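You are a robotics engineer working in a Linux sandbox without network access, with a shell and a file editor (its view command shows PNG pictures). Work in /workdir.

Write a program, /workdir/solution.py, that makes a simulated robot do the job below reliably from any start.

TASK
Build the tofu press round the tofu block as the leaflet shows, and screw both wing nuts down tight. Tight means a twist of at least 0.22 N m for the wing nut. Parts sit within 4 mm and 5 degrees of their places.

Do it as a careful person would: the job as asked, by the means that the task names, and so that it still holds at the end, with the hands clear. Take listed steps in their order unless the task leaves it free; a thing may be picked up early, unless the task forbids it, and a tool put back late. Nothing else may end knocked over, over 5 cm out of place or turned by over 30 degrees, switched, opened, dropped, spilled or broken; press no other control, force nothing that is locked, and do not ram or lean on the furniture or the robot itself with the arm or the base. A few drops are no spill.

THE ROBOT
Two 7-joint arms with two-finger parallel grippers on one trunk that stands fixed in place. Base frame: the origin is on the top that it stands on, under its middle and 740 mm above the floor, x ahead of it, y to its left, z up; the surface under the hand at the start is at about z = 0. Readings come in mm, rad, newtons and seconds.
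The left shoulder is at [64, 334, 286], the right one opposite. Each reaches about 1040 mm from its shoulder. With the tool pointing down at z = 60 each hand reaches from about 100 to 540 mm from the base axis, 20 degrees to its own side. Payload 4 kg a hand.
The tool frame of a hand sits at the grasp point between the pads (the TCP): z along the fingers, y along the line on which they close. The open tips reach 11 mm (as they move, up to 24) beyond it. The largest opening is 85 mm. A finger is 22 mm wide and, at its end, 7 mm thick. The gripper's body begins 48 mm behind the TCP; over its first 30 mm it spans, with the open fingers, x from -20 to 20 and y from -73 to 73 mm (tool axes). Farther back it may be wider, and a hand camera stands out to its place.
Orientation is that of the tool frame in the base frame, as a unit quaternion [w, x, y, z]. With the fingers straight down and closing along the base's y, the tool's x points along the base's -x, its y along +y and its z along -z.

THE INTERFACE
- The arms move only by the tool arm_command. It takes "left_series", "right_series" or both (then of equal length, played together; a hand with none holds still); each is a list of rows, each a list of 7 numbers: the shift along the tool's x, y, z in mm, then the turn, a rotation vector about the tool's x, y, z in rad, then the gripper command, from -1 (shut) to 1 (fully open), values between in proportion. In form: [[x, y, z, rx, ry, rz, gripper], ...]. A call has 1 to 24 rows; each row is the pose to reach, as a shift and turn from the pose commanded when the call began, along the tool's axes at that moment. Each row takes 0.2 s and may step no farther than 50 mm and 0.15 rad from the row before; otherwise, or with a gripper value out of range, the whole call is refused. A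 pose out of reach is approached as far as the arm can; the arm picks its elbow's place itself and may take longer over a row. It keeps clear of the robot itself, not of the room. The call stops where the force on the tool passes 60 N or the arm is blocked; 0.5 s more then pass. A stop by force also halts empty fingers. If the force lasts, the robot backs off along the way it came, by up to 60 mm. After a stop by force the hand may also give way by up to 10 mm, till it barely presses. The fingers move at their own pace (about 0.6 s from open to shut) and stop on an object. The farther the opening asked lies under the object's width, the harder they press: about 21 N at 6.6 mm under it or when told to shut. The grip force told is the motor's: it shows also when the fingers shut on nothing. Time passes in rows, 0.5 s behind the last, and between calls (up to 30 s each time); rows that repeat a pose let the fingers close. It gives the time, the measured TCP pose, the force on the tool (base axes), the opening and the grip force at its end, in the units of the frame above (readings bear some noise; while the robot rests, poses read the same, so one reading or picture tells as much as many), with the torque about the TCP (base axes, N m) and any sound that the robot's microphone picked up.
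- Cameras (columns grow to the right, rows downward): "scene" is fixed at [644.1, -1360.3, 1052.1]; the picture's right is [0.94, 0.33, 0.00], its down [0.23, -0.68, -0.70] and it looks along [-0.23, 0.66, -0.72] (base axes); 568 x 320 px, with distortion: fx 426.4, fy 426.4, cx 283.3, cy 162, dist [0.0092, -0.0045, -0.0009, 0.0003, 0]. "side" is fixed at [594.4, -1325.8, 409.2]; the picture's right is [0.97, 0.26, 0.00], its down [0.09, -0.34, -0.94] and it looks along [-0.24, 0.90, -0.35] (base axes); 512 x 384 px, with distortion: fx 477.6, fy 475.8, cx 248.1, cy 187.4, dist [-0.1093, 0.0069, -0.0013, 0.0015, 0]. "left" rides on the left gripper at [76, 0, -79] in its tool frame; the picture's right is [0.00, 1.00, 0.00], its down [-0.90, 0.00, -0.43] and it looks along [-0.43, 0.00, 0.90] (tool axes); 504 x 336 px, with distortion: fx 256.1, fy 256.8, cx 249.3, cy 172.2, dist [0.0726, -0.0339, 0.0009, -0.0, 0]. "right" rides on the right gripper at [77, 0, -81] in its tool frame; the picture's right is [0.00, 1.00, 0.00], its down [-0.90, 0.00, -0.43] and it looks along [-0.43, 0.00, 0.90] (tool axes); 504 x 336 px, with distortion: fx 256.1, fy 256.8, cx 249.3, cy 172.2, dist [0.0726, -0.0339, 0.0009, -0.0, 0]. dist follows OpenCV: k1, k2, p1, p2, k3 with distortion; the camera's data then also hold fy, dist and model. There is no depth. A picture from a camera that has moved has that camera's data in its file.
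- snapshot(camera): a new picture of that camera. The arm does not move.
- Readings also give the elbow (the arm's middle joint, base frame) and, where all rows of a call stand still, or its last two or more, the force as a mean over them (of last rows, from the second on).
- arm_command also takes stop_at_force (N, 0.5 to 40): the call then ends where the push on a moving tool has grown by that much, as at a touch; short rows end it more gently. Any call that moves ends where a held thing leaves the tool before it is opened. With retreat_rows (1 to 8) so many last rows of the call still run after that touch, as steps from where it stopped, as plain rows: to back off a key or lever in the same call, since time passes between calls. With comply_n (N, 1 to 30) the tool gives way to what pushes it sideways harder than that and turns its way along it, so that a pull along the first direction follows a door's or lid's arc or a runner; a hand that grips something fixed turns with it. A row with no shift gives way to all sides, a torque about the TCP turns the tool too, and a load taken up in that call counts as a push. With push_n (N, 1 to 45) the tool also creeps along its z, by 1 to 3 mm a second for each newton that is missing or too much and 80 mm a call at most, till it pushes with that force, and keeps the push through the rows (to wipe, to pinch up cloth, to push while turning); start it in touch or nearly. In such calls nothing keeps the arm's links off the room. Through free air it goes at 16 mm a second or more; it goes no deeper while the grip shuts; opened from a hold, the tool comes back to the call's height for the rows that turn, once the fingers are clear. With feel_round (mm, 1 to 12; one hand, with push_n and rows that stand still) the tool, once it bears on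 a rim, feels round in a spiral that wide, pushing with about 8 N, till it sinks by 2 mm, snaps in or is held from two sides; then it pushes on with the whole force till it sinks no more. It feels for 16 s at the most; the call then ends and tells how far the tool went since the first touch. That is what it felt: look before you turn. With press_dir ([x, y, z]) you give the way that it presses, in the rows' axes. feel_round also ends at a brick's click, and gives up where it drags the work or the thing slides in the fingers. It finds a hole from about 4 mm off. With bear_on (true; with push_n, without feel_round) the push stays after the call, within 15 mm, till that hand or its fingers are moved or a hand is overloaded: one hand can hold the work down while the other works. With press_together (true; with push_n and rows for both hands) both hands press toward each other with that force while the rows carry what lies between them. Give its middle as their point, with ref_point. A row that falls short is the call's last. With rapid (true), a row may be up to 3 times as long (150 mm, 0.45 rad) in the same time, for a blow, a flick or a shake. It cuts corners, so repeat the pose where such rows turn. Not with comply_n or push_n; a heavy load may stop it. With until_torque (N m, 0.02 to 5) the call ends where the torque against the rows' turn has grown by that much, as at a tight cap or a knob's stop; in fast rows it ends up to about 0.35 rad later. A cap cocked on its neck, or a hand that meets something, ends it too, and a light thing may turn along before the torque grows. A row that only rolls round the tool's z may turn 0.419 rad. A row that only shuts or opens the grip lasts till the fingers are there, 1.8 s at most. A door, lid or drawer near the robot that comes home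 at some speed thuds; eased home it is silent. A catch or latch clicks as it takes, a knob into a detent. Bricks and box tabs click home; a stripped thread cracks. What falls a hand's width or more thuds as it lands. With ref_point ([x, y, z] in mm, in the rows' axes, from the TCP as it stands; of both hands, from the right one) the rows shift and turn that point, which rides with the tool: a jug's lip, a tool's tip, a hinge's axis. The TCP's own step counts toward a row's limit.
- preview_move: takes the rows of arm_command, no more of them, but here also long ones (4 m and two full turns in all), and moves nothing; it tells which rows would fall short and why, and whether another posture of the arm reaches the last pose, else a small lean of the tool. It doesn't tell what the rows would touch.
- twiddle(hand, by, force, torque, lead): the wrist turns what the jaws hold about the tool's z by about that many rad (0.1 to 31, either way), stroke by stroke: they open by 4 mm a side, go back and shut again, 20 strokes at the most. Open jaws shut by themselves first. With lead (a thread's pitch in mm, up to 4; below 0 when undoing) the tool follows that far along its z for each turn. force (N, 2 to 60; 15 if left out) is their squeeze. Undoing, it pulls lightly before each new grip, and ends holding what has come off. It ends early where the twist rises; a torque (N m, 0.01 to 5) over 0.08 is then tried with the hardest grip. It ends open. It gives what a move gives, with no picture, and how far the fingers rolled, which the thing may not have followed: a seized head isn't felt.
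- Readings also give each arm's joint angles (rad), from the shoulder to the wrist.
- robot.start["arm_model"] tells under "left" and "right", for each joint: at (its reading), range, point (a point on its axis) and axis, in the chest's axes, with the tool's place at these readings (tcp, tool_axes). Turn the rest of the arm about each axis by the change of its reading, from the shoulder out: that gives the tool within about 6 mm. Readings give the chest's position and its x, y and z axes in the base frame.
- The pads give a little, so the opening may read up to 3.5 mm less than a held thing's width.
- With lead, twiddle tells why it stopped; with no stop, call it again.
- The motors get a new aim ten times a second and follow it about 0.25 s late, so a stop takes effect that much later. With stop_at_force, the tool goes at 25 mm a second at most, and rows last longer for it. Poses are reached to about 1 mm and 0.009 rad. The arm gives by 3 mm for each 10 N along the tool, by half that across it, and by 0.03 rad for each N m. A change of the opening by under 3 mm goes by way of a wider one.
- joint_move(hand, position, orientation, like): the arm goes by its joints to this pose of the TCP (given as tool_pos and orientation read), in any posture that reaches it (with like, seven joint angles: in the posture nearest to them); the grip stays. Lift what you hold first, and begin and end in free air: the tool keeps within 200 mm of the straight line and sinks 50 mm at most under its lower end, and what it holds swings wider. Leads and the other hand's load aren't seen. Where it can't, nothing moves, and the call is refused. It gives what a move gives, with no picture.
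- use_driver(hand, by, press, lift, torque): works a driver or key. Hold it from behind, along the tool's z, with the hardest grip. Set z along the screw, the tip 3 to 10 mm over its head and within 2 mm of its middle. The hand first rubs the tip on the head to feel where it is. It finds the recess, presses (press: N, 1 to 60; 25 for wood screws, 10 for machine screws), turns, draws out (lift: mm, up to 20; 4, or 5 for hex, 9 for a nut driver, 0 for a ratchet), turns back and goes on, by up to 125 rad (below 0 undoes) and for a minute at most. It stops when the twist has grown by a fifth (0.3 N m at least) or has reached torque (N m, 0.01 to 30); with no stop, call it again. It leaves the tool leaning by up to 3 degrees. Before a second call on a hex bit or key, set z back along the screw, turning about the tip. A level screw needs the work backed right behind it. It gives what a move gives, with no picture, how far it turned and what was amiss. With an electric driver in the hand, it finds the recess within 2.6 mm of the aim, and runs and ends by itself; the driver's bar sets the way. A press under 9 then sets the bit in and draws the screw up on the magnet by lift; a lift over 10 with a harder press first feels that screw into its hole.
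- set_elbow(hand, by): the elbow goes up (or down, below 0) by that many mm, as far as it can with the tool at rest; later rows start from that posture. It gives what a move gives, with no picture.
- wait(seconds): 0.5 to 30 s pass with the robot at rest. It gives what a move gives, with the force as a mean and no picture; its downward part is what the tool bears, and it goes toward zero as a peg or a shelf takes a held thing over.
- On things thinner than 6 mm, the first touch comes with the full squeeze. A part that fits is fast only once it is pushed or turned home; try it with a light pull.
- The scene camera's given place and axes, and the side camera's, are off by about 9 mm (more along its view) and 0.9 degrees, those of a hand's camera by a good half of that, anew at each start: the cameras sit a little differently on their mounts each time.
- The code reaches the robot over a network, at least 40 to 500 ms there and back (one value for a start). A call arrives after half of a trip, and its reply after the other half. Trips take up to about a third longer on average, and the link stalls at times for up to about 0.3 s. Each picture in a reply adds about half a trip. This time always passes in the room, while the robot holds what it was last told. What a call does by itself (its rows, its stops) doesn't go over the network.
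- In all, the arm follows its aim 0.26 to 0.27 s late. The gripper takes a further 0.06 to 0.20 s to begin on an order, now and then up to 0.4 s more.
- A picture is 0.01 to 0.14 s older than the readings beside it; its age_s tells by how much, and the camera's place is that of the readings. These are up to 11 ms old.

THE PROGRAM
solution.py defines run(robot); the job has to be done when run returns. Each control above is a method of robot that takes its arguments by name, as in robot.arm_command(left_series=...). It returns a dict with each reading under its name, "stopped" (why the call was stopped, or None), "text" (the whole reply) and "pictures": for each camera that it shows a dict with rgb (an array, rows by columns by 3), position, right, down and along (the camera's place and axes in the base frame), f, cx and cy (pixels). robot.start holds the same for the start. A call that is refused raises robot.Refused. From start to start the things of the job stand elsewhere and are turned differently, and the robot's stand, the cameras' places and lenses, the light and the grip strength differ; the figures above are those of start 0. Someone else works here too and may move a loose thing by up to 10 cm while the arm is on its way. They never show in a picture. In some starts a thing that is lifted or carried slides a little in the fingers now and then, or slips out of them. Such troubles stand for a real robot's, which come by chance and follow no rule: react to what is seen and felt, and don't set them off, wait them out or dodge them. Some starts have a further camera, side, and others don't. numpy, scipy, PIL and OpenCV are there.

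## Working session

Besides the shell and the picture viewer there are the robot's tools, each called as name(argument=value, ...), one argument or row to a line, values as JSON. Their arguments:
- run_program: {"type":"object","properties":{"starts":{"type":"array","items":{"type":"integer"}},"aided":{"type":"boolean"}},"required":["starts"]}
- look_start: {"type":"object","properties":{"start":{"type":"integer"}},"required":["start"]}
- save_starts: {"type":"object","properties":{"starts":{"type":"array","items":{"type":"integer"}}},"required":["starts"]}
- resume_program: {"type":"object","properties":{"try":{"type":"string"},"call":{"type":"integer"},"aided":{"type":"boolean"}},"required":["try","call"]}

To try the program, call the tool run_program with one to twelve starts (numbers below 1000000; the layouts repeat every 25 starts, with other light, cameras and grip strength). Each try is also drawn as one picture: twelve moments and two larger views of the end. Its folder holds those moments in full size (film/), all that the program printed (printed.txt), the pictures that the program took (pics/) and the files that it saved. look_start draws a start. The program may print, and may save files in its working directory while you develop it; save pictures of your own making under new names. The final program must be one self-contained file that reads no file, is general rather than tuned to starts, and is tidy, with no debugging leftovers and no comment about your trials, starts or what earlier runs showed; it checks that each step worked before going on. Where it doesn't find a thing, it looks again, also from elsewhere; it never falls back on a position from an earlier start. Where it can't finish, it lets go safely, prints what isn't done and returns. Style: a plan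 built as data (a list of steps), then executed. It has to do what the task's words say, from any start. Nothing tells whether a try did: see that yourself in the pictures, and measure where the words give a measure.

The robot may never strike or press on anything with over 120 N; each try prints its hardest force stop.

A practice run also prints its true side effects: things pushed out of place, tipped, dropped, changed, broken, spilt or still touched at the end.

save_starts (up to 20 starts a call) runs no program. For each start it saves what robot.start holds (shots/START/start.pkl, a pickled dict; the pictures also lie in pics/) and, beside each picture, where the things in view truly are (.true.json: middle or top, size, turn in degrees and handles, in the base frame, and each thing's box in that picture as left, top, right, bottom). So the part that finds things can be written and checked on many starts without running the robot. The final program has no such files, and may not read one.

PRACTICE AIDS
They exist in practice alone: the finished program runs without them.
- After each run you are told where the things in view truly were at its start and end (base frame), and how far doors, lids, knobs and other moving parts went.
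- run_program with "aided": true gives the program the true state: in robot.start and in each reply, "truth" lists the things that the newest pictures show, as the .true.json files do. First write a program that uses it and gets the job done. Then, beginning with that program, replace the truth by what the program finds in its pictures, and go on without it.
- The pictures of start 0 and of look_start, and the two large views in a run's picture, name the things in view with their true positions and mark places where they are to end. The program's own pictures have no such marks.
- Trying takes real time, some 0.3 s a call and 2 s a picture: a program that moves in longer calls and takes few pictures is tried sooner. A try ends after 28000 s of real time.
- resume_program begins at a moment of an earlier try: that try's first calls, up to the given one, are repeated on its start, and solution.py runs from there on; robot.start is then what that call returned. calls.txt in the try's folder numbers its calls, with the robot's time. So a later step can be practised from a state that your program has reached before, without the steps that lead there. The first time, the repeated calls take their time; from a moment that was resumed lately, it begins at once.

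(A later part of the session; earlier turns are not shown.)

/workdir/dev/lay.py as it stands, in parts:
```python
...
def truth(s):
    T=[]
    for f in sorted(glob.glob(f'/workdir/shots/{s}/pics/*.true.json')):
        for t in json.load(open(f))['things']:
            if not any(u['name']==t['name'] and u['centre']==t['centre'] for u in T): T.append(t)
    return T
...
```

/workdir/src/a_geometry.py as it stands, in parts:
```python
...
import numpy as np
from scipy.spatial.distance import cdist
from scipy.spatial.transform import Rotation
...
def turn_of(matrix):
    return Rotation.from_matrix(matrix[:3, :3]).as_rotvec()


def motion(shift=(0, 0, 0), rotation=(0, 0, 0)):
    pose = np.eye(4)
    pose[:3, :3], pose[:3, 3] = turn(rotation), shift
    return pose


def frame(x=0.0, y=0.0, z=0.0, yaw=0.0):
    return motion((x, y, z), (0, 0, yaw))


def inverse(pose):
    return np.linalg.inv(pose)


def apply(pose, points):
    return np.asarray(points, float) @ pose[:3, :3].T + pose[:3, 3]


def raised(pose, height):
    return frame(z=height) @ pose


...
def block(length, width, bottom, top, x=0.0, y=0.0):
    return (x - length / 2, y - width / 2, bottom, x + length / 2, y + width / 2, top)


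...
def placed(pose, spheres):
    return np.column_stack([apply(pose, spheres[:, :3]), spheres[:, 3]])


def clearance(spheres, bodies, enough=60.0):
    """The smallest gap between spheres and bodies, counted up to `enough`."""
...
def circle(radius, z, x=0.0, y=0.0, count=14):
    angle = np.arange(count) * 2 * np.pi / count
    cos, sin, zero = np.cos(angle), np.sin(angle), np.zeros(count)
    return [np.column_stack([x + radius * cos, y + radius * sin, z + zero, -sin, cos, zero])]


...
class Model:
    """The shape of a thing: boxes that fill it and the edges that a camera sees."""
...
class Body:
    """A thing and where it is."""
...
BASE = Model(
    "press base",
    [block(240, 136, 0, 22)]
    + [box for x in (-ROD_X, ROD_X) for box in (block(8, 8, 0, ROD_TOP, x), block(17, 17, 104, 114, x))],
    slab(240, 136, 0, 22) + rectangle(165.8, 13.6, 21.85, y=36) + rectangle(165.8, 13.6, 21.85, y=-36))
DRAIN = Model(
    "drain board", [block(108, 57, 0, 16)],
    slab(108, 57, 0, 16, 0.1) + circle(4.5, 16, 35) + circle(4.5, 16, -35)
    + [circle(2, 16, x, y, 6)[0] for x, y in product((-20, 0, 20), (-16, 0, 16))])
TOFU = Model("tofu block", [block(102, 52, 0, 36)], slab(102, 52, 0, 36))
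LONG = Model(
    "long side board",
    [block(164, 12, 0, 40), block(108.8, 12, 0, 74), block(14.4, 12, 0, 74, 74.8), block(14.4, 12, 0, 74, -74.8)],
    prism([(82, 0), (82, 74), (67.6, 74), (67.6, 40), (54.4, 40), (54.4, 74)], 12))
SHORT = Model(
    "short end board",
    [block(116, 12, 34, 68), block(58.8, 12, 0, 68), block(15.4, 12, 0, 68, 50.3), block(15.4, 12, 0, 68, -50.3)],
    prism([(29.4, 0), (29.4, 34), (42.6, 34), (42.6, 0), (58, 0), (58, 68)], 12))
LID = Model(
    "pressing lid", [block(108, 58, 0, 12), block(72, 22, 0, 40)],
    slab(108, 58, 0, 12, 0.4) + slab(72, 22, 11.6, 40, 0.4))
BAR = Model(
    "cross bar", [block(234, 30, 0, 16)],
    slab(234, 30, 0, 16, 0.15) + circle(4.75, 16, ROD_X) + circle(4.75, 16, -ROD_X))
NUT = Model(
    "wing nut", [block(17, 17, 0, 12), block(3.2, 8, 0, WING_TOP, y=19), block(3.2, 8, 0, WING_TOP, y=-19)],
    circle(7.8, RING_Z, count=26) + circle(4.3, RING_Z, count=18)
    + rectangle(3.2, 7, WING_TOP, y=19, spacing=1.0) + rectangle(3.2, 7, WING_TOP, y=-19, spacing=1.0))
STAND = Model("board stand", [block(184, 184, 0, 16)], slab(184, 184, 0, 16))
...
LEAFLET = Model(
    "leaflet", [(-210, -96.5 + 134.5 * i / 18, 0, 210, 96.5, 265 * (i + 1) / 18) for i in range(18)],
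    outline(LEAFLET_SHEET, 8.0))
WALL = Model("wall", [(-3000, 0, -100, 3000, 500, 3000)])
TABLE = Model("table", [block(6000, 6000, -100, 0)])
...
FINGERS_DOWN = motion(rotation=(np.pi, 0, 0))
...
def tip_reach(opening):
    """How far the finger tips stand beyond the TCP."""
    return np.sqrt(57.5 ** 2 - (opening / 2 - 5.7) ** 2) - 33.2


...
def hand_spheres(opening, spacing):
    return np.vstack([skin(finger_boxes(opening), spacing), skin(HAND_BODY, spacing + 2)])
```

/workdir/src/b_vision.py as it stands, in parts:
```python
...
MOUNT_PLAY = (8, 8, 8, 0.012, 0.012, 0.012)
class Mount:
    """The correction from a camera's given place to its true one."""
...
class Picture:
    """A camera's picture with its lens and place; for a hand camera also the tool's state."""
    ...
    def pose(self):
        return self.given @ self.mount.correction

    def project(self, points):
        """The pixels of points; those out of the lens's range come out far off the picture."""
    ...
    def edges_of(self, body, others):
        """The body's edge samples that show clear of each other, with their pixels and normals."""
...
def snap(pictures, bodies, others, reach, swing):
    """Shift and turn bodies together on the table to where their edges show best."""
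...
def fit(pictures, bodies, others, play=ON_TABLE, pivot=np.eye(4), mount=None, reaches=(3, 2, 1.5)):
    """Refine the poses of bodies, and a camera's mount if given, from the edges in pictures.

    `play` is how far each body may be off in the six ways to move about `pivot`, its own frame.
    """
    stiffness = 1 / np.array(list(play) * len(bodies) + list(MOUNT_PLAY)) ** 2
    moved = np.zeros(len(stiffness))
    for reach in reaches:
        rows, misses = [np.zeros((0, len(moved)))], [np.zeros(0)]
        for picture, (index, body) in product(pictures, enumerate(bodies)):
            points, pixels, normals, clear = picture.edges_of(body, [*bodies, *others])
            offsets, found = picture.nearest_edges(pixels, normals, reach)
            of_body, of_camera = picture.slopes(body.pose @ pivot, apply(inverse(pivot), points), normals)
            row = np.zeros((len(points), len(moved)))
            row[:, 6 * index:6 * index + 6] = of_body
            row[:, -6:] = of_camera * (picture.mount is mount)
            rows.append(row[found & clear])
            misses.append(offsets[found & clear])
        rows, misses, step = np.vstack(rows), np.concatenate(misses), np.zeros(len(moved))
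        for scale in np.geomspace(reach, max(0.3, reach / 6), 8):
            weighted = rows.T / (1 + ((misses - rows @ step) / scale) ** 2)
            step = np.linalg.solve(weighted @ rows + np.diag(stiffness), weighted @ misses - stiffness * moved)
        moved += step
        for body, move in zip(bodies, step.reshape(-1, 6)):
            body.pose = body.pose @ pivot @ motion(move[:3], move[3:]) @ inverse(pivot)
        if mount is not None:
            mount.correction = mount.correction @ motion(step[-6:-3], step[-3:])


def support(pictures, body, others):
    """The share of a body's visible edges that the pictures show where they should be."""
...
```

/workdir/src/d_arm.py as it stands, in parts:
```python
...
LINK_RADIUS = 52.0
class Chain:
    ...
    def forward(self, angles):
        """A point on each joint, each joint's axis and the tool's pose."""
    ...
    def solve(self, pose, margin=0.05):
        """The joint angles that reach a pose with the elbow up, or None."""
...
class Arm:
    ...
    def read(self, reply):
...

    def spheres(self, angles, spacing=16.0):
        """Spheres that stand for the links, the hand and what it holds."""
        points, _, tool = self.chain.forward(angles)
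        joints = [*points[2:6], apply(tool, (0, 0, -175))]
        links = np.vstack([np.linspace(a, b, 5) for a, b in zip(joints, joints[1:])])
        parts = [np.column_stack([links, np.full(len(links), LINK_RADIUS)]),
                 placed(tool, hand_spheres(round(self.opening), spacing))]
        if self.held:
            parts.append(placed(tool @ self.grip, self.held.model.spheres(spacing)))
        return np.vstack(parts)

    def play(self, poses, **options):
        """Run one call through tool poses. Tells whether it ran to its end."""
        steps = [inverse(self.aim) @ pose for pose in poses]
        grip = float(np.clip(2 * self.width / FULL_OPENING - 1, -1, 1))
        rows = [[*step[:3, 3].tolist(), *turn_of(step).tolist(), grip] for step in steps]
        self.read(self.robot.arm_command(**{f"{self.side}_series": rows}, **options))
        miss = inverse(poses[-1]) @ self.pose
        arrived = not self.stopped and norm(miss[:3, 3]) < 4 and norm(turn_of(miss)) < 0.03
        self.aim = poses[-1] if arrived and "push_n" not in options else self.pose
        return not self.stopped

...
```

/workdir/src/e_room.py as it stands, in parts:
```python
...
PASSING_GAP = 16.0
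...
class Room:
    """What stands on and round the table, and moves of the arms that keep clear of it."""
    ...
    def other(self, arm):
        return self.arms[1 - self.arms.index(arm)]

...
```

View /workdir/start0/pics/000_scene.png

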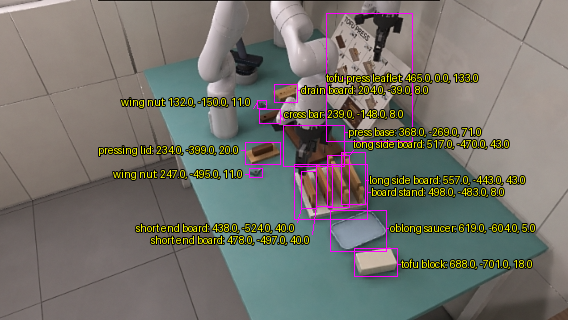

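View /workdir/pics/m.png

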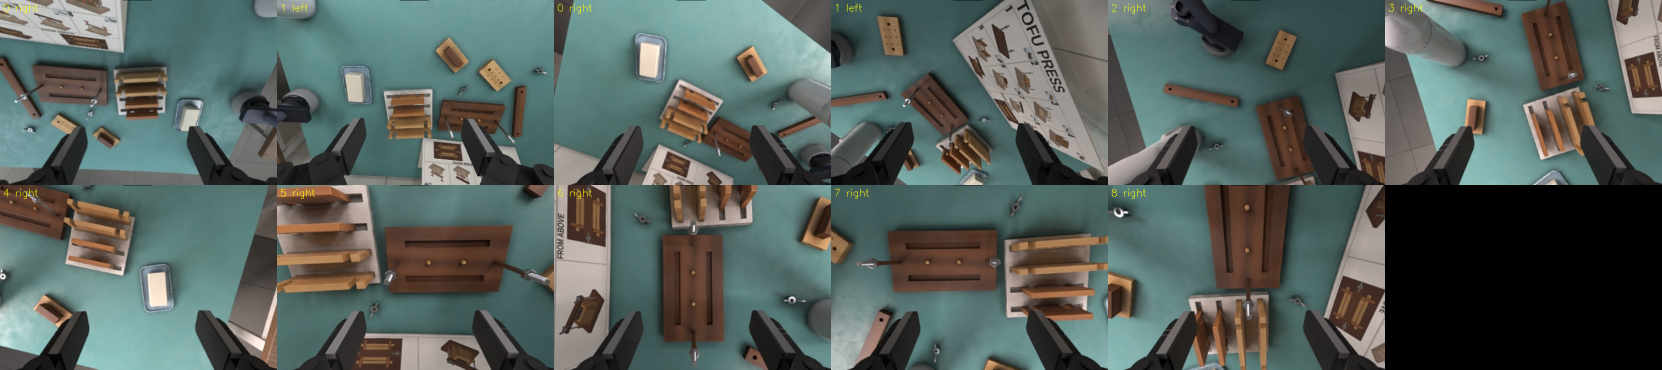

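View /workdir/pics/lay.png

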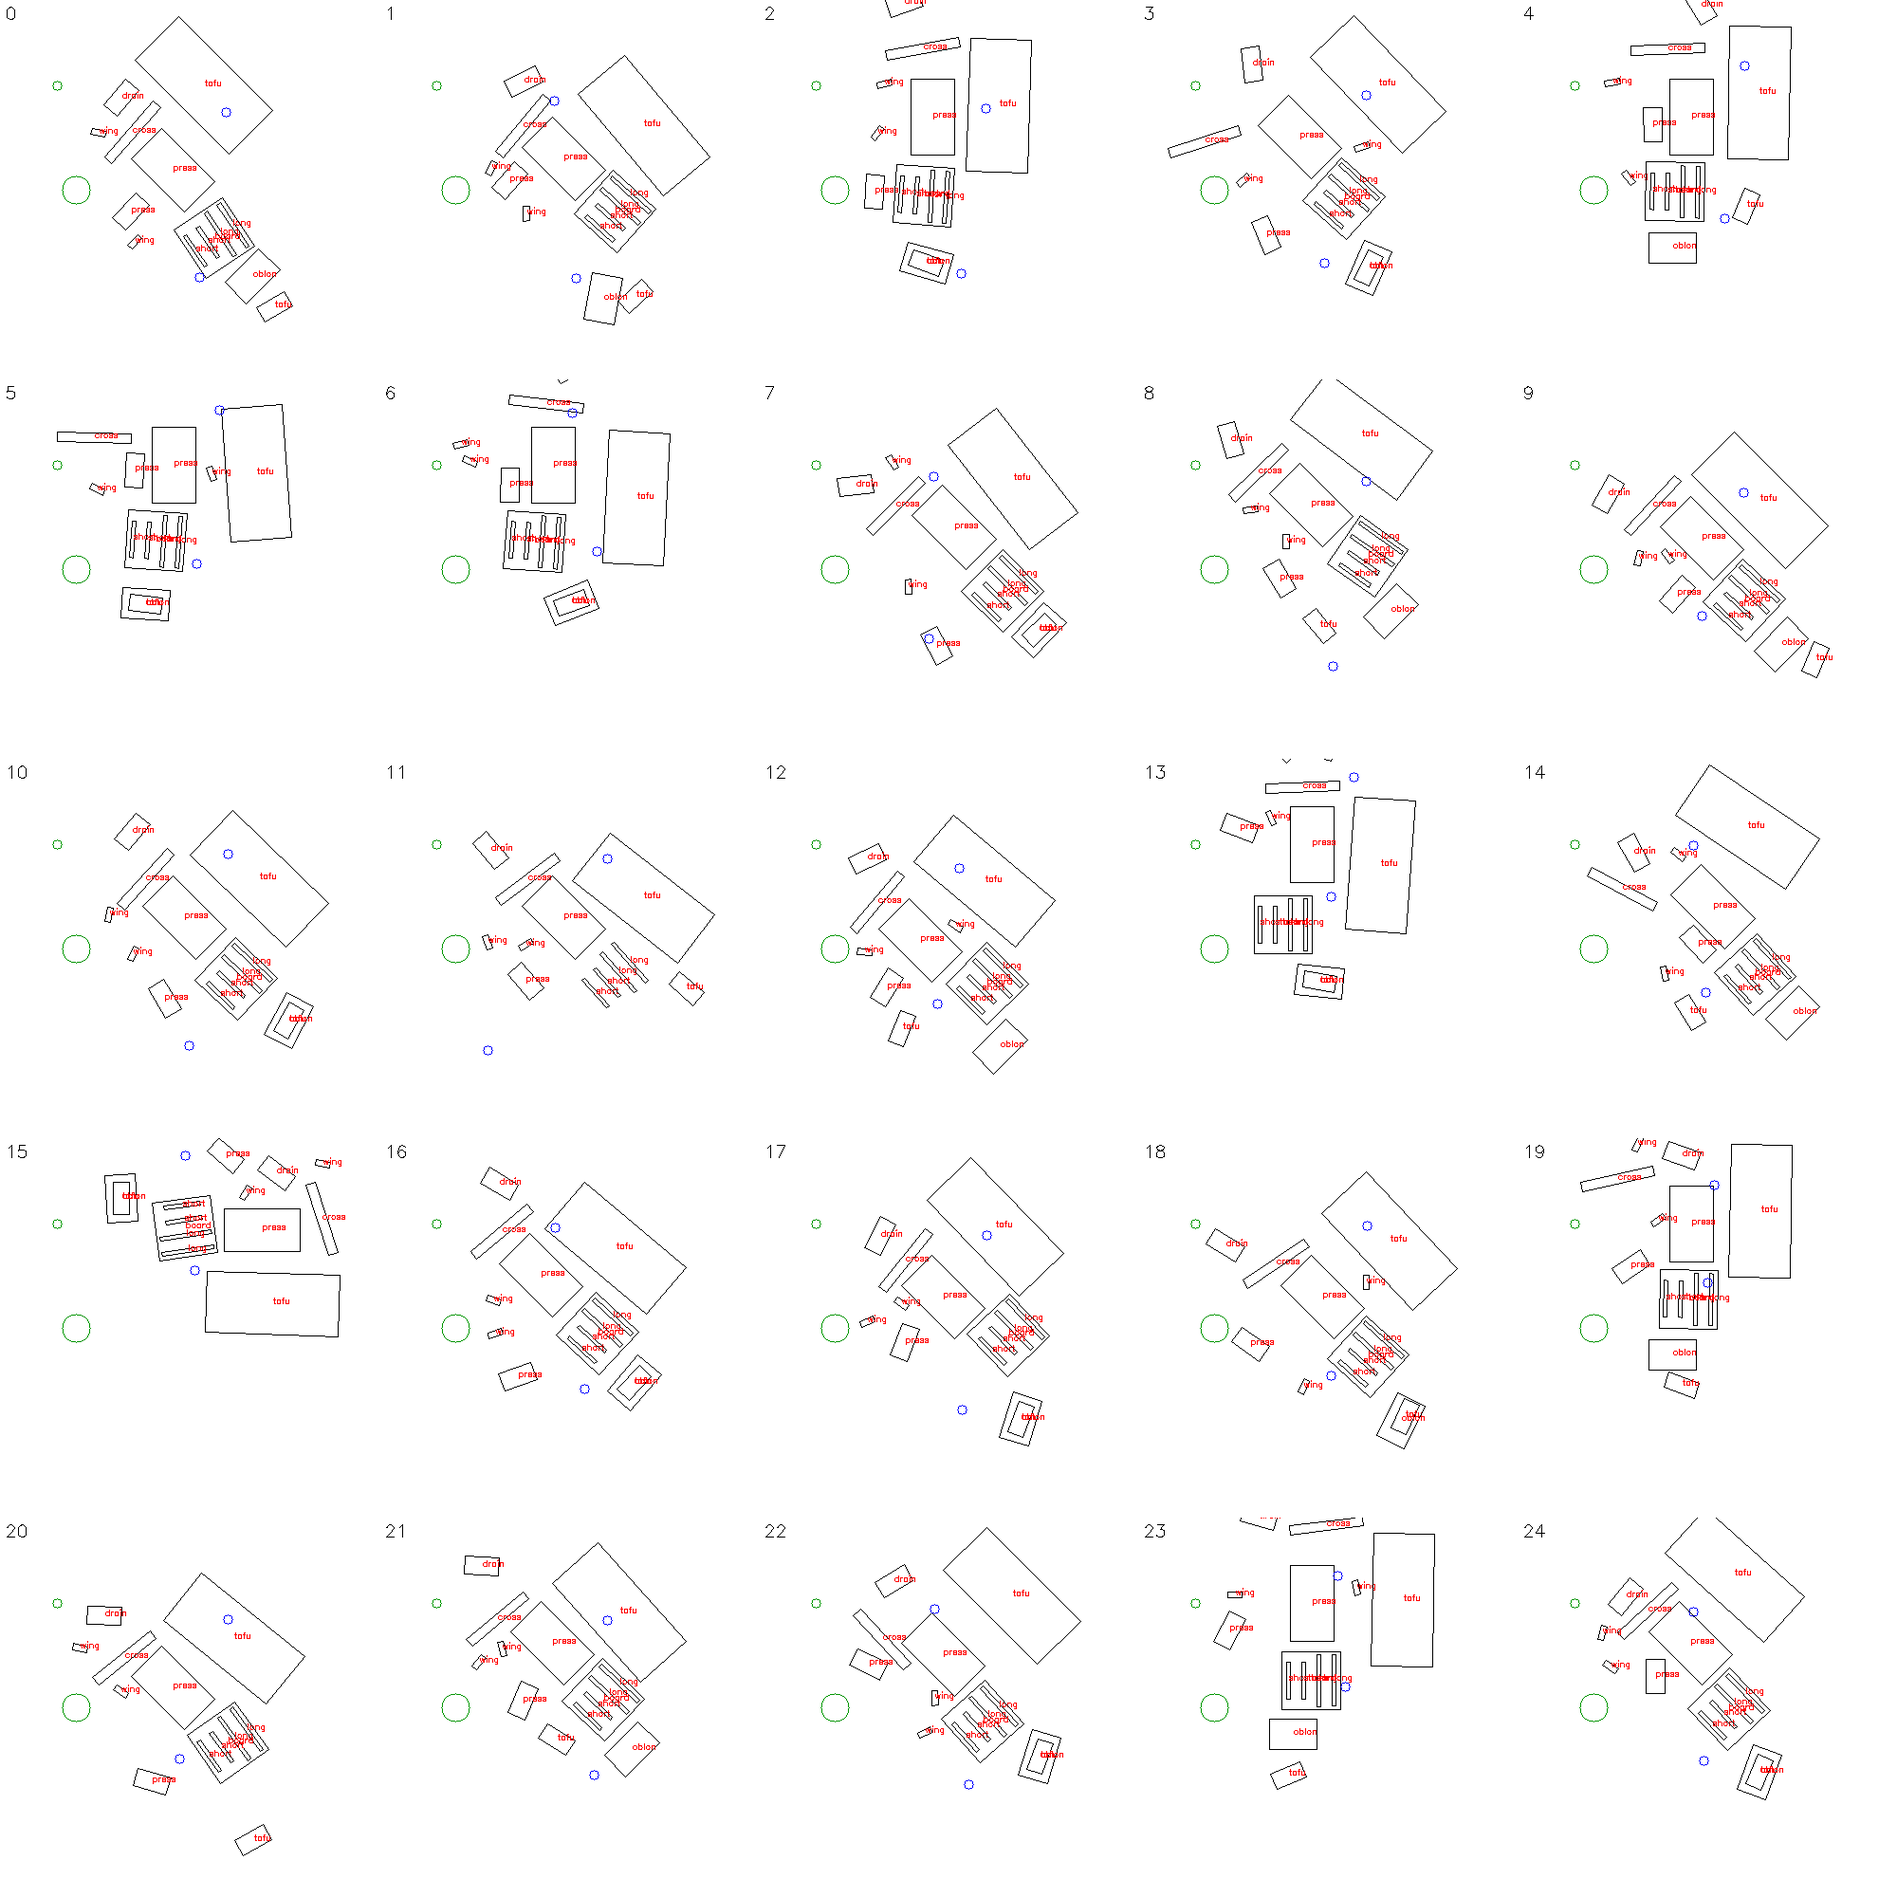

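```bash
cd /workdir && cat dev/walls.py dev/rel.py; python3 -c "
import sys;sys.path.insert(0,'dev')
from lay import *
for t in truth(0): print(t)
"; cat runs/010_start15/printed.txt | head -30
```

```text
import sys;sys.path.insert(0,'dev')
from lay import *
exec(open('dev/meas.py').read().split('def seg')[0])
out=[]
for s in [0,2,8,15,1,13,21,10]:
    d=pickle.load(open(f'shots/{s}/start.pkl','rb'))
    X,Y=np.meshgrid(np.arange(-500,1500,5),np.arange(1100,-1300,-5));P=np.column_stack([X.ravel(),Y.ravel(),0*X.ravel()])
    best=np.zeros((*X.shape,3),np.uint8);bs=np.full(X.shape,-9.)
    for v in d['pictures'].values():
        uv=proj(v,np.zeros(10),P)[0].reshape(*X.shape,2).astype(np.float32);im=cv2.remap(v['rgb'],uv[...,0],uv[...,1],1).astype(float)
        sc=np.where(im.sum(2)>0,np.log((im[...,1]+8)/(im[...,0]+8)),-9);m=sc>bs;best[m]=im[m][:,::-1];bs[m]=sc[m]
    for p in[(60,330),(60,-330),(0,0),d['left_tool_pos'],d['right_tool_pos']]: cv2.circle(best,(int((p[0]+500)/5),int((1100-p[1])/5)),9,(0,0,255))
    out.append(best)
    print(s,[(t['name'],t['centre'][:2],t['yaw']) for t in truth(s) if s==15 or t['name']=='press base'])
cv2.imwrite('pics/z.png',np.vstack([np.hstack(out[:4]),np.hstack(out[4:])]))
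import sys;sys.path.insert(0,'dev')
from lay import *
R={}
for s in range(25):
    T=truth(s);b=[t for t in T if t['name']=='press base'][0];a=np.radians(b['yaw']);M=np.array([[np.cos(a),np.sin(a)],[-np.sin(a),np.cos(a)]])
    for t in T:
        p=np.array(t['centre'][:2]);R.setdefault(t['name'],[]).append([*(M@(p-b['centre'][:2])),*p,np.hypot(*(p-[60,-330])),np.hypot(*(p-[60,330]))])
for k,v in R.items(): v=np.array(v);print(k,len(v),v.min(0).round(),v.max(0).round())
{'name': 'drain board', 'centre': [204.0, -39.0, 8.0], 'size': [108.0, 57.0, 16.0], 'yaw': 50.0, 'tilt': 0, 'foot_top_z': [0.0, 16.0]}
{'name': 'tofu block', 'centre': [688.0, -701.0, 18.0], 'size': [102.0, 52.0, 36.0], 'yaw': -149.0, 'tilt': 0, 'foot_top_z': [0.0, 36.0]}
{'name': 'long side board', 'centre': [517.0, -470.0, 43.0], 'size': [12.0, 164.0, 74.0], 'yaw': 34.0, 'tilt': 0, 'foot_top_z': [6.0, 80.0], 'box': [-15, 55, 7, 86]}
{'name': 'long side board', 'centre': [557.0, -443.0, 43.0], 'size': [12.0, 164.0, 74.0], 'yaw': 34.0, 'tilt': 0, 'foot_top_z': [6.0, 80.0], 'box': [-15, 88, 40, 145]}
{'name': 'short end board', 'centre': [438.0, -524.0, 40.0], 'size': [12.0, 116.0, 68.0], 'yaw': 34.0, 'tilt': 0, 'foot_top_z': [6.0, 74.0]}
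{'name': 'short end board', 'centre': [478.0, -497.0, 40.0], 'size': [12.0, 116.0, 68.0], 'yaw': 34.0, 'tilt': 0, 'foot_top_z': [6.0, 74.0]}
{'name': 'pressing lid', 'centre': [234.0, -399.0, 20.0], 'size': [108.0, 58.0, 40.0], 'yaw': -134.0, 'tilt': 0, 'foot_top_z': [0.0, 40.0]}
{'name': 'cross bar', 'centre': [239.0, -148.0, 8.0], 'size': [234.0, 30.0, 16.0], 'yaw': 49.0, 'tilt': 0, 'foot_top_z': [0.0, 16.0]}
{'name': 'wing nut', 'centre': [247.0, -495.0, 11.0], 'size': [46.0, 19.0, 21.0], 'yaw': -133.0, 'tilt': 0, 'foot_top_z': [0.0, 21.0]}
{'name': 'wing nut', 'centre': [132.0, -150.0, 11.0], 'size': [46.0, 19.0, 21.0], 'yaw': -13.0, 'tilt': 0, 'foot_top_z': [0.0, 21.0]}
{'name': 'tofu press leaflet', 'centre': [465.0, 0.0, 133.0], 'size': [420.0, 193.0, 265.0], 'yaw': -45.0, 'tilt': 0, 'foot_top_z': [0.0, 265.0], 'box': [159, -1, 513, 343]}
{'name': 'board stand', 'centre': [498.0, -483.0, 8.0], 'size': [184.0, 184.0, 16.0], 'yaw': -56.0, 'tilt': 0, 'foot_top_z': [0.0, 16.0], 'box': [-15, 29, 60, 162]}
{'name': 'oblong saucer', 'centre': [619.0, -604.0, 5.0], 'size': [150.0, 96.0, 10.0], 'yaw': 45.0, 'tilt': 0, 'foot_top_z': [0.0, 10.0]}
{'name': 'press base', 'centre': [368.0, -269.0, 71.0], 'size': [240.0, 136.0, 142.0], 'yaw': -45.0, 'tilt': 0, 'foot_top_z': [0.0, 142.0], 'box': [-15, -1, 148, 84]}
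TROUBLE the right camera cannot get a view of [870.  50.   0.]
0.2 TROUBLE the right camera cannot get a view of [590.  90.   0.]
0.2 TROUBLE the right camera cannot get a view of [280.  50.   0.]
0.3 TROUBLE the right camera cannot get a view of [590. -20.  20.]
1.2 TROUBLE the right camera cannot get a view of [590. -20.  20.]
0.8 TROUBLE the right camera cannot get a view of [590. -20.  20.]
0.7 TROUBLE the right camera cannot get a view of [590. -20.  20.]
1.0 
```

```bash
cd /workdir && sed -i 's/^from scipy.spatial.distance import cdist/from scipy.optimize import least_squares\nfrom scipy.spatial.distance import cdist/' src/a_geometry.py && cat >> src/b_vision.py <<'EOF'
def calibrate(pictures, bodies, others):
    """Find a camera's mount from its pictures of the same bodies; the first of them has to show in all."""
    mount, lead, start = pictures[0].mount, bodies[0], bodies[0].pose
    marks, seen = lead.model.edges[::12, :3], []
    for picture in pictures:
        twin = Body(lead.model, start)
        snap([picture], [twin], others + bodies[1:], 30, 0.08)
        fit([picture], [twin], others + bodies[1:], (30, 30, 8, 0.01, 0.01, 0.5), reaches=(5, 4, 3, 2))
        seen.append(picture.project(apply(twin.pose, marks)))

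    def misses(values):
        mount.correction = motion(values[:3], values[3:6])
        lead.pose = start @ frame(*values[6:8], 0, values[8])
        offsets = [picture.project(apply(lead.pose, marks)) - pixels for picture, pixels in zip(pictures, seen)]
        return np.append(0.3 * np.ravel(offsets), values[:6] / MOUNT_PLAY)

    misses(least_squares(misses, np.zeros(9), x_scale=(*MOUNT_PLAY, 8, 8, 0.02), loss="soft_l1").x)
    mount.known = True
    for body in bodies[1:]:
        snap(pictures, [body], others + bodies, 5 if body.model in (LONG, SHORT) else 20, 0.1)
    fit(pictures, bodies, others, mount=mount, reaches=(3, 2, 1.5, 1.5))


EOF
cat > dev/vis.py <<'EOF'
import sys,pickle,time;sys.path.insert(0,'/workdir')
import glob
for f in sorted(glob.glob('/workdir/src/*.py')): exec(compile(open(f).read(),f,'exec'))
NAMES={'press base':BASE,'tofu press leaflet':LEAFLET,'drain board':DRAIN,'tofu block':TOFU,'long side board':LONG,'short end board':SHORT,'pressing lid':LID,'cross bar':BAR,'wing nut':NUT,'board stand':STAND}
def tbody(t):
    m=NAMES[t['name']];return Body(m,frame(*t['centre'][:2],t['foot_top_z'][0],np.radians(t['yaw']+(90 if m in(LONG,SHORT,NUT) else 0))))
def draw(p,bodies,k=2,others=()):
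    im=cv2.resize(p.rgb[:,:,::-1].astype(np.uint8),None,fx=k,fy=k,interpolation=cv2.INTER_CUBIC)
    for b in bodies:
        pts,px,n,clear=p.edges_of(b,[*bodies,*others])
        for q,c in zip(px,clear): cv2.circle(im,tuple(np.rint(((q+.5)*k-.5)*16).astype(int)),10,(0,255,0) if c else (0,0,255),-1,cv2.LINE_AA,4)
    return im
def show(T): return np.r_[T[:3,3].round(2),np.degrees(turn_of(T)).round(2)]
np.set_printoptions(suppress=True,linewidth=200)
EOF
cat > dev/t1.py <<'EOF'
exec(open('/workdir/dev/vis.py').read())
L=pickle.load(open('runs/010_start3/log.pkl','rb'))
B=[tbody(t) for t in L['truth'] if t['name'] in NAMES];T=[b.pose for b in B]
m=Mount();P=[Picture(l[1],m,l[2],l[3]) for l in L['log'] if l[0]=='right']
base=[b for b in B if b.model is BASE]
for use,sel in (((),P[4:]),((STAND,),P[4:]),((STAND,LONG,SHORT),P[4:]),((STAND,LONG,SHORT,LID,BAR,DRAIN,TOFU),P[4:])):
    m.correction=np.eye(4);m.known=False
    for b,t in zip(B,T): b.pose=t
    base[0].pose=base[0].pose@frame(8,-7,0,.03)
    bodies=base+[b for b in B if b.model in use]
    t0=time.time();calibrate(sel,bodies,[b for b in B if b not in bodies]);print(time.time()-t0,show(m.correction),show(base[0].pose))
fit(P,bodies,[b for b in B if b not in bodies],mount=m);print(show(m.correction),show(base[0].pose))
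for b,t in zip(B,T):
    fit(P,[b],B);print(b.model.name,show(inverse(t)@b.pose),[round(support([p],b,B),2) for p in P])
cv2.imwrite('pics/z.png',np.vstack([np.hstack([draw(p,B,1.5) for p in P[i:i+2]]) for i in(4,6)]))
EOF
python3 dev/t1.py
```

```text
1.2621536254882812 [-3.88  0.09  3.6   0.29  0.09 -0.94] [ 330.92 -163.97   -0.     -0.     -0.    -43.45]
1.4181828498840332 [-2.9   0.16  3.94  0.33 -0.25  0.3 ] [ 331.84 -162.95   -0.     -0.     -0.    -44.72]
2.2838687896728516 [-2.69 -0.51  3.88  0.22 -0.3   0.4 ] [ 331.91 -162.87   -0.     -0.     -0.    -44.82]
3.228217840194702 [-2.62 -0.58  3.87  0.21 -0.32  0.41] [ 331.92 -162.86   -0.     -0.     -0.    -44.83]
[-2.58 -0.8   3.83  0.17 -0.34  0.58] [ 332.03 -162.77   -0.      0.     -0.    -45.  ]
drain board [-0.38 -0.34 -0.   -0.    0.   -0.46] [np.float64(0.0), np.float64(0.98), np.float64(0.0), np.float64(0.0), np.float64(0.9), np.float64(0.0), np.float64(0.89), np.float64(0.0)]
tofu block [-19.45  -9.09   0.     0.    -0.    -1.84] [np.float64(0.39), np.float64(0.0), np.float64(0.0), np.float64(0.16), np.float64(0.0), np.float64(0.0), np.float64(0.0), np.float64(0.0)]
long side board [ 0.52  0.64 -0.   -0.    0.   -0.29] [np.float64(0.9), np.float64(0.0), np.float64(0.87), np.float64(0.83), np.float64(0.73), np.float64(0.83), np.float64(0.85), np.float64(0.93)]
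long side board [-0.1   0.77 -0.    0.    0.   -0.28] [np.float64(0.87), np.float64(0.2), np.float64(0.83), np.float64(0.91), np.float64(0.89), np.float64(0.74), np.float64(0.82), np.float64(0.88)]
short end board [ 0.47  1.03 -0.   -0.    0.   -0.31] [np.float64(0.8), np.float64(0.0), np.float64(0.99), np.float64(0.98), np.float64(0.89), np.float64(0.91), np.float64(0.96), np.float64(0.96)]
short end board [ 0.08  1.17  0.   -0.    0.   -0.26] [np.float64(0.79), np.float64(0.0), np.float64(0.79), np.float64(0.78), np.float64(0.84), np.float64(0.87), np.float64(0.91), np.float64(0.9)]
pressing lid [ 0.17  0.25 -0.    0.    0.    0.02] [np.float64(0.9), np.float64(0.0), np.float64(0.93), np.float64(0.96), np.float64(0.0), np.float64(0.98), np.float64(0.87), np.float64(0.96)]
cross bar [ 0.55  0.45 -0.   -0.    0.    0.1 ] [np.float64(0.78), np.float64(0.93), np.float64(0.91), np.float64(0.0), np.float64(1.0), np.float64(0.98), np.float64(0.87), np.float64(0.0)]
wing nut [-0.11 -0.14 -0.    0.   -0.    0.34] [np.float64(0.74), np.float64(0.91), np.float64(1.0), np.float64(0.96), np.float64(0.0), np.float64(0.96), np.float64(0.93), np.float64(0.93)]
wing nut [-0.05  0.72 -0.   -0.    0.   -0.69] [np.float64(0.64), np.float64(0.0), np.float64(0.87), np.float64(0.07), np.float64(0.83), np.float64(0.96), np.float64(0.82), np.float64(0.84)]
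leaflet [ 0.62  2.61  0.   -0.    0.   -0.52] [np.float64(0.97), np.float64(0.93), np.float64(0.9), np.float64(0.0), np.float64(1.0), np.float64(1.0), np.float64(0.0), np.float64(1.0)]
board stand [-0.71 -0.19  0.    0.   -0.   -0.27] [np.float64(0.86), np.float64(1.0), np.float64(1.0), np.float64(1.0), np.float64(1.0), np.float64(0.99), np.float64(0.91), np.float64(1.0)]
press base [-0.14  0.18 -0.    0.   -0.    0.  ] [np.float64(0.92), np.float64(0.98), np.float64(0.98), np.float64(0.78), np.float64(0.98), np.float64(0.95), np.float64(1.0), np.float64(0.99)]
```

```bash
cd /workdir && cat >> dev/t1.py <<'EOF'
print([t for t in L['truth'] if 'tofu block' in t['name'] or 'saucer' in t['name']])
for b,t in zip(B,T):
    w=Body(b.model,b.pose@frame(5,4,0,.1));print(b.model.name,[float(round(support([p],w,[o for o in B if o is not b]),2)) for p in P])
    if b.model is TOFU: b.pose=t
cv2.imwrite('pics/z.png',np.hstack([draw(p,B,1.5) for p in (P[3],P[4])]))
EOF
python3 dev/t1.py | tail -14
```

```text
[{'name': 'tofu block', 'centre': [549.0, -578.0, 22.0], 'size': [102.0, 52.0, 36.0], 'yaw': 64.0, 'tilt': 0, 'foot_top_z': [4.0, 40.0]}, {'name': 'oblong saucer', 'centre': [549.0, -578.0, 5.0], 'size': [150.0, 96.0, 10.0], 'yaw': 67.0, 'tilt': 0, 'foot_top_z': [0.0, 10.0]}]
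drain board [0.0, 0.32, 0.0, 0.0, 0.42, 0.0, 0.35, 0.0]
tofu block [0.18, 0.0, 0.2, 0.24, 0.0, 0.0, 0.0, 0.0]
long side board [0.29, 0.0, 0.29, 0.24, 0.3, 0.11, 0.26, 0.3]
long side board [0.23, 0.0, 0.33, 0.28, 0.32, 0.45, 0.31, 0.44]
short end board [0.3, 0.0, 0.52, 0.47, 0.18, 0.23, 0.33, 0.4]
short end board [0.31, 0.0, 0.47, 0.36, 0.24, 0.17, 0.32, 0.36]
pressing lid [0.39, 0.0, 0.31, 0.25, 0.0, 0.31, 0.27, 0.43]
cross bar [0.24, 0.48, 0.24, 0.0, 0.14, 0.15, 0.18, 0.0]
wing nut [0.68, 0.63, 0.72, 0.66, 0.0, 0.24, 0.36, 0.37]
wing nut [0.51, 0.0, 0.63, 0.0, 0.32, 0.37, 0.33, 0.28]
leaflet [0.17, 0.18, 0.16, 0.0, 0.29, 0.3, 0.0, 0.24]
board stand [0.37, 0.25, 0.38, 0.53, 0.23, 0.18, 0.25, 0.22]
press base [0.3, 0.3, 0.22, 0.26, 0.22, 0.2, 0.22, 0.24]
```

View /workdir/pics/z.png

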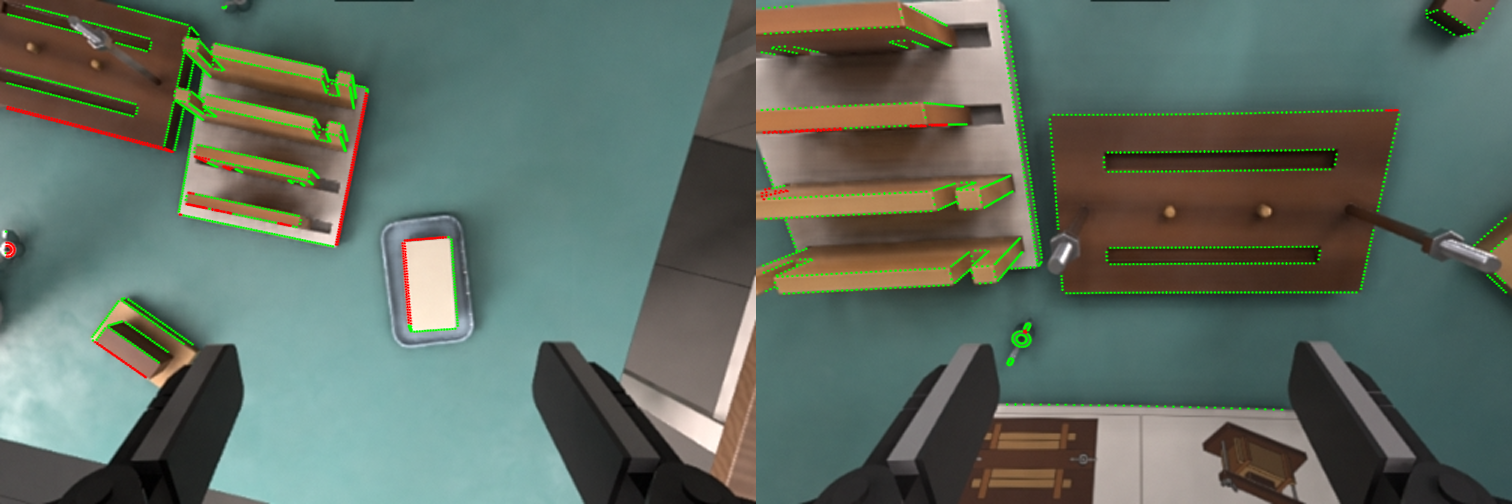

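```bash
cd /workdir && ls runs/008_start0 runs/007_start0; sed -n '/^def run/,$p' runs/008_start0/solution.py 2>/dev/null | head -40; head -c 5000 runs/008_start0/printed.txt
```

```text
runs/007_start0:
calls.txt
film
film.png
log.pkl
pics
printed.txt
solution.py

runs/008_start0:
calls.txt
film
film.png
pics
printed.txt
solution.py
def run(robot):
    np.set_printoptions(precision=1,suppress=True,linewidth=170)
    x=X(robot);C={h:Chain(robot.start['arm_model'][h],np.array(robot.start['chest position'])) for h in('left','right')};D=np.radians
    def jm(h,p,R):
        p=np.array(p,float);q=C[h].ik(p,R);x.jm(h,p,R,like=[float(v) for v in q])
    jm('right',[400,-450,330],down(D(0)))
    R=down(D(0))
    def test(name,f,n=10,rot=False):
        out=[]
        for i in range(n+1):
            if i: x.last=f(i)
            p,r=x.pose('right');out.append(np.r_[p,Rot.from_matrix(r@R.T).as_rotvec()*1000])
        out=np.array(out);print(name);print((out-np.r_[out[0,:3],0,0,0]).T[[0,1,3,5] if rot else [0,1,2]])
    A=lambda *r,**k:robot.arm_command(right_series=[[*v,*[0]*(6-len(v)),1] for v in r],**k)
    test('.3',lambda i:A([.3]))
    test('.6',lambda i:A([.6]))
    test('.3 stop',lambda i:A([.3],stop_at_force=5))
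    test('.3 comply',lambda i:A([.3],comply_n=20))
    test('.3 push',lambda i:A([.3],push_n=1))
    test('pressdir',lambda i:A([0],push_n=1,press_dir=[1,0,0]))
    test('z2 comply',lambda i:A([0,0,2],comply_n=20))
    test('z slow',lambda i:A(*[[0,0,.25*k] for k in range(1,9)]))
    test('rot',lambda i:A([0,0,0,0,0,.002]),rot=True)
    test('rot push',lambda i:A([0,0,0,0,0,.002],push_n=1),rot=True)
jm right [ 400. -450.  330.] err [ 0.3  0.2 -0.5] [ 0.  0. -0.] None [-0.37, 0.127, -0.031, 1.648, 0.003, 1.367, 0.333] 8.7
.3
[[ 0.   0.1  0.1  1.   0.9  0.9  0.9  1.5  1.4  2.6  2.6]
 [ 0.  -0.1 -0.1  0.1  0.   0.   0.1 -0.3 -0.2  0.1  0.1]
 [ 0.   0.   0.   0.3  0.2  0.3  0.3  0.2  0.4  0.4  0.3]]
.6
[[ 0.   0.   1.3  2.1  2.1  3.2  3.1  4.4  4.4  5.2  6.3]
 [ 0.   0.  -0.7 -0.1 -0.2  0.3  0.2 -0.5 -0.5 -0.2 -0.7]
 [ 0.   0.   0.1  0.  -0.1  0.   0.  -0.3 -0.2 -0.2 -0.4]]
.3 stop
[[ 0.   0.3  0.3  1.   1.   1.   1.9  1.8  1.8  2.9  2.8]
 [ 0.   0.7  0.7 -0.5 -0.4 -0.4  0.2  0.1  0.1  0.3  0.3]
 [ 0.   0.2  0.2  0.3  0.3  0.3  0.2  0.2  0.2  0.3  0.3]]
.3 comply
[[ 0.   0.   0.   1.1  0.9  1.   1.   2.3  2.2  2.2  3.3]
 [ 0.   0.   0.   0.4  0.4  0.4  0.4 -0.2 -0.2 -0.2  0.2]
 [ 0.   0.   0.  -0.1 -0.1 -0.1 -0.1 -0.1 -0.1 -0.1 -0.2]]
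.3 push
[[ 0.  -0.1 -0.1  0.9  0.8  0.8  0.8  2.1  2.   2.   2. ]
 [ 0.  -0.1 -0.1  0.3  0.3  0.3  0.1 -0.5 -0.4 -0.4 -0.4]
 [ 0.   0.   0.  -1.1 -1.  -1.  -2.1 -2.1 -3.  -3.  -3. ]]
pressdir
[[ 0.   1.2  1.2  1.2  2.2  2.1  2.9  2.7  3.7  3.6  3.6]
 [ 0.   0.1  0.1  0.   0.6  0.6  0.1  0.3  0.7  0.6  0.6]
 [ 0.  -1.2 -1.1 -1.1 -1.2 -1.2 -1.3 -1.  -0.9 -0.8 -0.8]]
z2 comply
[[  0.    0.6   0.8   0.8   0.9   0.9   0.8   0.9   1.    0.6   0.7]
 [  0.   -0.2  -0.3  -0.4  -0.3  -0.4  -0.5  -0.4  -0.4  -0.2  -0.3]
 [  0.   -1.6  -3.8  -6.3  -7.5 -10.  -11.9 -14.1 -16.2 -18.2 -20.4]]
z slow
[[  0.    0.1   0.1   0.   -0.2  -0.1  -0.3  -0.2   0.4   0.3   0.2]
 [  0.   -0.1  -0.2  -0.1   1.   -0.1   0.1  -0.1   0.    0.   -0.2]
 [  0.   -1.9  -3.9  -6.1  -7.2  -9.2 -11.7 -13.8 -16.  -17.1 -19.3]]
rot
[[  0.    0.    0.    0.   -0.1  -0.1   0.1   0.    0.    0.    0. ]
 [  0.    0.    0.    0.    0.    0.    0.   -0.1  -0.1   0.    0. ]
 [  2.    2.    2.    2.    2.    2.    2.    2.    2.    2.    2. ]
 [ -6.   -6.   -6.   -6.   -6.   -6.  -14.  -14.  -14.  -14.  -14. ]]
rot push
[[  0.    0.    0.    0.    0.    0.    0.    0.1   0.1   0.    0. ]
 [  0.    0.   -0.1  -0.1  -0.1   0.    0.    0.2   0.2   0.1   0.1]
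 [  2.    2.    2.    2.    2.    2.    2.    2.    2.    2.    2. ]
 [-14.  -24.  -24.  -24.  -24.  -32.  -32.  -32.  -32.  -32.  -40. ]]
```

```bash
cd /workdir && python3 - <<'EOF'
import re
p='src/b_vision.py';s=open(p).read()
s=s.replace("""        rows, misses = [np.zeros((0, len(moved)))], [np.zeros(0)]
""","""        rows, misses, trust = [], [], []
""")
s=s.replace("""            rows.append(row[found & clear])
            misses.append(offsets[found & clear])
        rows, misses, step = np.vstack(rows), np.concatenate(misses), np.zeros(len(moved))
""","""            rows.append(row)
            misses.append(offsets)
            trust.append(found * np.where(clear, 1, 0.1))
        rows, misses, trust, step = np.vstack(rows), np.concatenate(misses), np.concatenate(trust), 0 * moved
""")
s=s.replace("weighted = rows.T / (1 +","weighted = rows.T * trust / (1 +")
open(p,'w').write(s)
p='src/a_geometry.py';s=open(p).read()
s=s.replace('WALL = Model(','SAUCER = Model("saucer", [block(150, 4, 0, 10, y=y) for y in (-46, 46)] + [block(4, 96, 0, 10, x) for x in (-73, 73)])\nWALL = Model(')
open(p,'w').write(s)
EOF
cat > src/f_grasps.py <<'EOF'
# ------------------------------------------------------------------ grasps

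Hold = namedtuple("Hold", "width floor span squeeze yaw")
Grasp = namedtuple("Grasp", "cost arm hold tool goal")

# Per part: the width held, the lowest the tips go, how far off its middle they may sit, how far
# under the width the fingers are told to shut, and the turn of the hand against the part.
HOLDS = {
    DRAIN: [Hold(57, 3, 24, 12, 0)],
    TOFU: [Hold(52, 8, 18, 4, 0)],
    LONG: [Hold(12, 60, 30, 12, 0)],
    SHORT: [Hold(12, 54, 18, 12, 0)],
    LID: [Hold(22, 18, 18, 12, 0)],
    BAR: [Hold(30, 2.5, 42, 12, 0)],
    NUT: [Hold(46, 6, 0, 12, 0), Hold(18, 3, 0, 12, np.pi / 2)],
}
FINGER_ROOM = 10        # the fingers come and go this much wider than the part
HOVER = 45.0
AMPLE_GAP, LEAST_GAP = 7.0, 1.5


@lru_cache(None)
def tools_on(model):
    """The ways to set the tool on a part, plainest first: (cost, hold, pose in the part's frame)."""
    ways = []
    for hold, flip, tilt, lean in product(HOLDS[model], (0, np.pi), np.arange(-5, 6) * 0.13, (0, -0.12, 0.12)):
        for offset in np.arange(-hold.span, hold.span + 1, 6):
            if lean and (offset or model is not NUT):
                continue
            tips = frame(offset + 7 * np.tan(tilt), 0, hold.floor + 11 * abs(np.sin(tilt)) + abs(lean) * hold.width / 2)
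            tool = frame(yaw=hold.yaw + flip) @ tips @ FINGERS_DOWN @ motion(rotation=(lean, tilt, 0))
            cost = abs(tilt) * (25 if model is NUT else 4) + abs(offset) / 8 + 40 * abs(lean) + hold.yaw
            ways.append((cost, hold, tool @ frame(z=-tip_reach(hold.width))))
    return sorted(ways, key=lambda way: way[0])


def hand_gap(room, arm, body, hold, pose, rise):
    """The gap round a hand that comes down to a pose from `rise` above; below zero if it cannot."""
    postures = [arm.chain.solve(raised(pose, height), 0.1) for height in (0, rise)]
    if any(angles is None for angles in postures) or abs(postures[0][6] - postures[1][6]) > 1.5:
        return -1
    obstacles = room.obstacles(body)
    tall = [other for other in obstacles if other.model.height > 200]
    hand = hand_spheres(hold.width + FINGER_ROOM, 5.0)
    if clearance(np.vstack([placed(raised(pose, rise), hand), arm.links(postures[0])]), tall) < PASSING_GAP + 1:
        return -1
    gap = AMPLE_GAP
    for height in (0, 12, 28, 50):
        if gap > LEAST_GAP:
            gap = clearance(placed(raised(pose, height), hand), obstacles, gap)
    return gap


def best_grasp(room, body, goals, rise, arms=None):
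    """The plainest grasp with room to take a part from where it is to one of the goals, or None."""
    best = None
    for (cost, hold, tool), arm in product(tools_on(body.model), arms or room.arms):
        cost += 0 if arm.mount.known else 2
        if best and cost >= best.cost:
            continue
        here = hand_gap(room, arm, body, hold, body.pose @ tool, HOVER)
        for goal in goals if here > LEAST_GAP else ():
            there = hand_gap(room, arm, body, hold, goal @ tool, rise)
            if there > LEAST_GAP:
                roll = abs(arm.chain.solve(goal @ tool)[6] - arm.chain.solve(body.pose @ tool)[6])
                total = cost + 14 * (1 / here + 1 / there - 2 / AMPLE_GAP) + 0.05 * roll
                if not best or total < best.cost:
                    best = Grasp(total, arm, hold, tool, goal)
    return best


EOF
python3 - <<'EOF'
p='/workdir/src/d_arm.py';s=open(p).read()
a=s.index("    def spheres(self, angles");b=s.index("    def play(")
s=s[:a]+'''    def links(self, angles):
        """Spheres that stand for the links between shoulder and hand."""
        points, _, tool = self.chain.forward(angles)
        joints = [(2 * points[1] + points[3]) / 3, *points[3:6], apply(tool, (0, 0, -175))]
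        centres = np.vstack([np.linspace(a, b, 5) for a, b in zip(joints, joints[1:])])
        return np.column_stack([centres, np.full(len(centres), LINK_RADIUS)])

    def spheres(self, angles, spacing=16.0):
        """Spheres that stand for the links, the hand and what it holds."""
        tool = self.chain.forward(angles)[2]
        parts = [self.links(angles), placed(tool, hand_spheres(round(self.opening), spacing))]
        if self.held:
            parts.append(placed(tool @ self.grip, self.held.model.spheres(spacing)))
        return np.vstack(parts)

'''+s[b:]
open(p,'w').write(s)
EOF
sed -i "s/'board stand':STAND}/'board stand':STAND,'oblong saucer':SAUCER}/" dev/vis.py
cat > dev/plan.py <<'EOF'
exec(open('/workdir/dev/vis.py').read())
sys.path.insert(0,'dev');from lay import truth
class R: pass
SE=[(DRAIN,frame(z=22),30),(TOFU,frame(z=38),25),(LONG,frame(y=36,z=16),45),(LONG,frame(y=-36,z=16),45),(SHORT,frame(61,0,22,np.pi/2),75),(SHORT,frame(-61,0,22,np.pi/2),75),(LID,frame(z=74),40),(BAR,frame(z=114),50),(NUT,frame(99,0,130),35),(NUT,frame(-99,0,130),35)]
for s in map(int,sys.argv[1:]):
    r=R();r.start=pickle.load(open(f'shots/{s}/start.pkl','rb'));room=Room(r);room.arms[0].mount.known=True
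    room.things=[tbody(t) for t in truth(s) if t['name'] in NAMES];base=[b for b in room.things if b.model is BASE][0];done=[];out=[];t0=time.time()
    for m,seat,rise in SE:
        c=[b for b in room.things if b.model is m and b not in done]
        if not c: out.append('?');continue
        goals=[base.pose@seat@frame(yaw=y) for y in (np.arange(12)*np.pi/6 if m is NUT else (0,np.pi))]
        b=c[0];g=best_grasp(room,b,goals,rise)
        if g: out.append(f"{g.arm.side[0]}{np.degrees(np.arccos(-g.tool[2,2])):.0f}{'h' if g.hold.yaw else ''}/{g.cost:.0f}")
        else:
            g=best_grasp(room,b,[b.pose],45);out.append(f"NONE[{m.name}{b.pose[:2,3]} pick:{g and (g.arm.side,round(g.cost))}]")
        b.pose=goals[0];done.append(b)
    print(s,' '.join(out),f'{time.time()-t0:.0f}s',flush=True)
EOF
export OMP_NUM_THREADS=1; (python3 dev/plan.py $(seq 0 12) > /tmp/a &  python3 dev/plan.py $(seq 13 24) > /tmp/b; wait); cat /tmp/a /tmp/b
```

```text
Still running in the background as job /tmp/bash_jobs.1000/5fd31208d9b7 (pid 1908).
```

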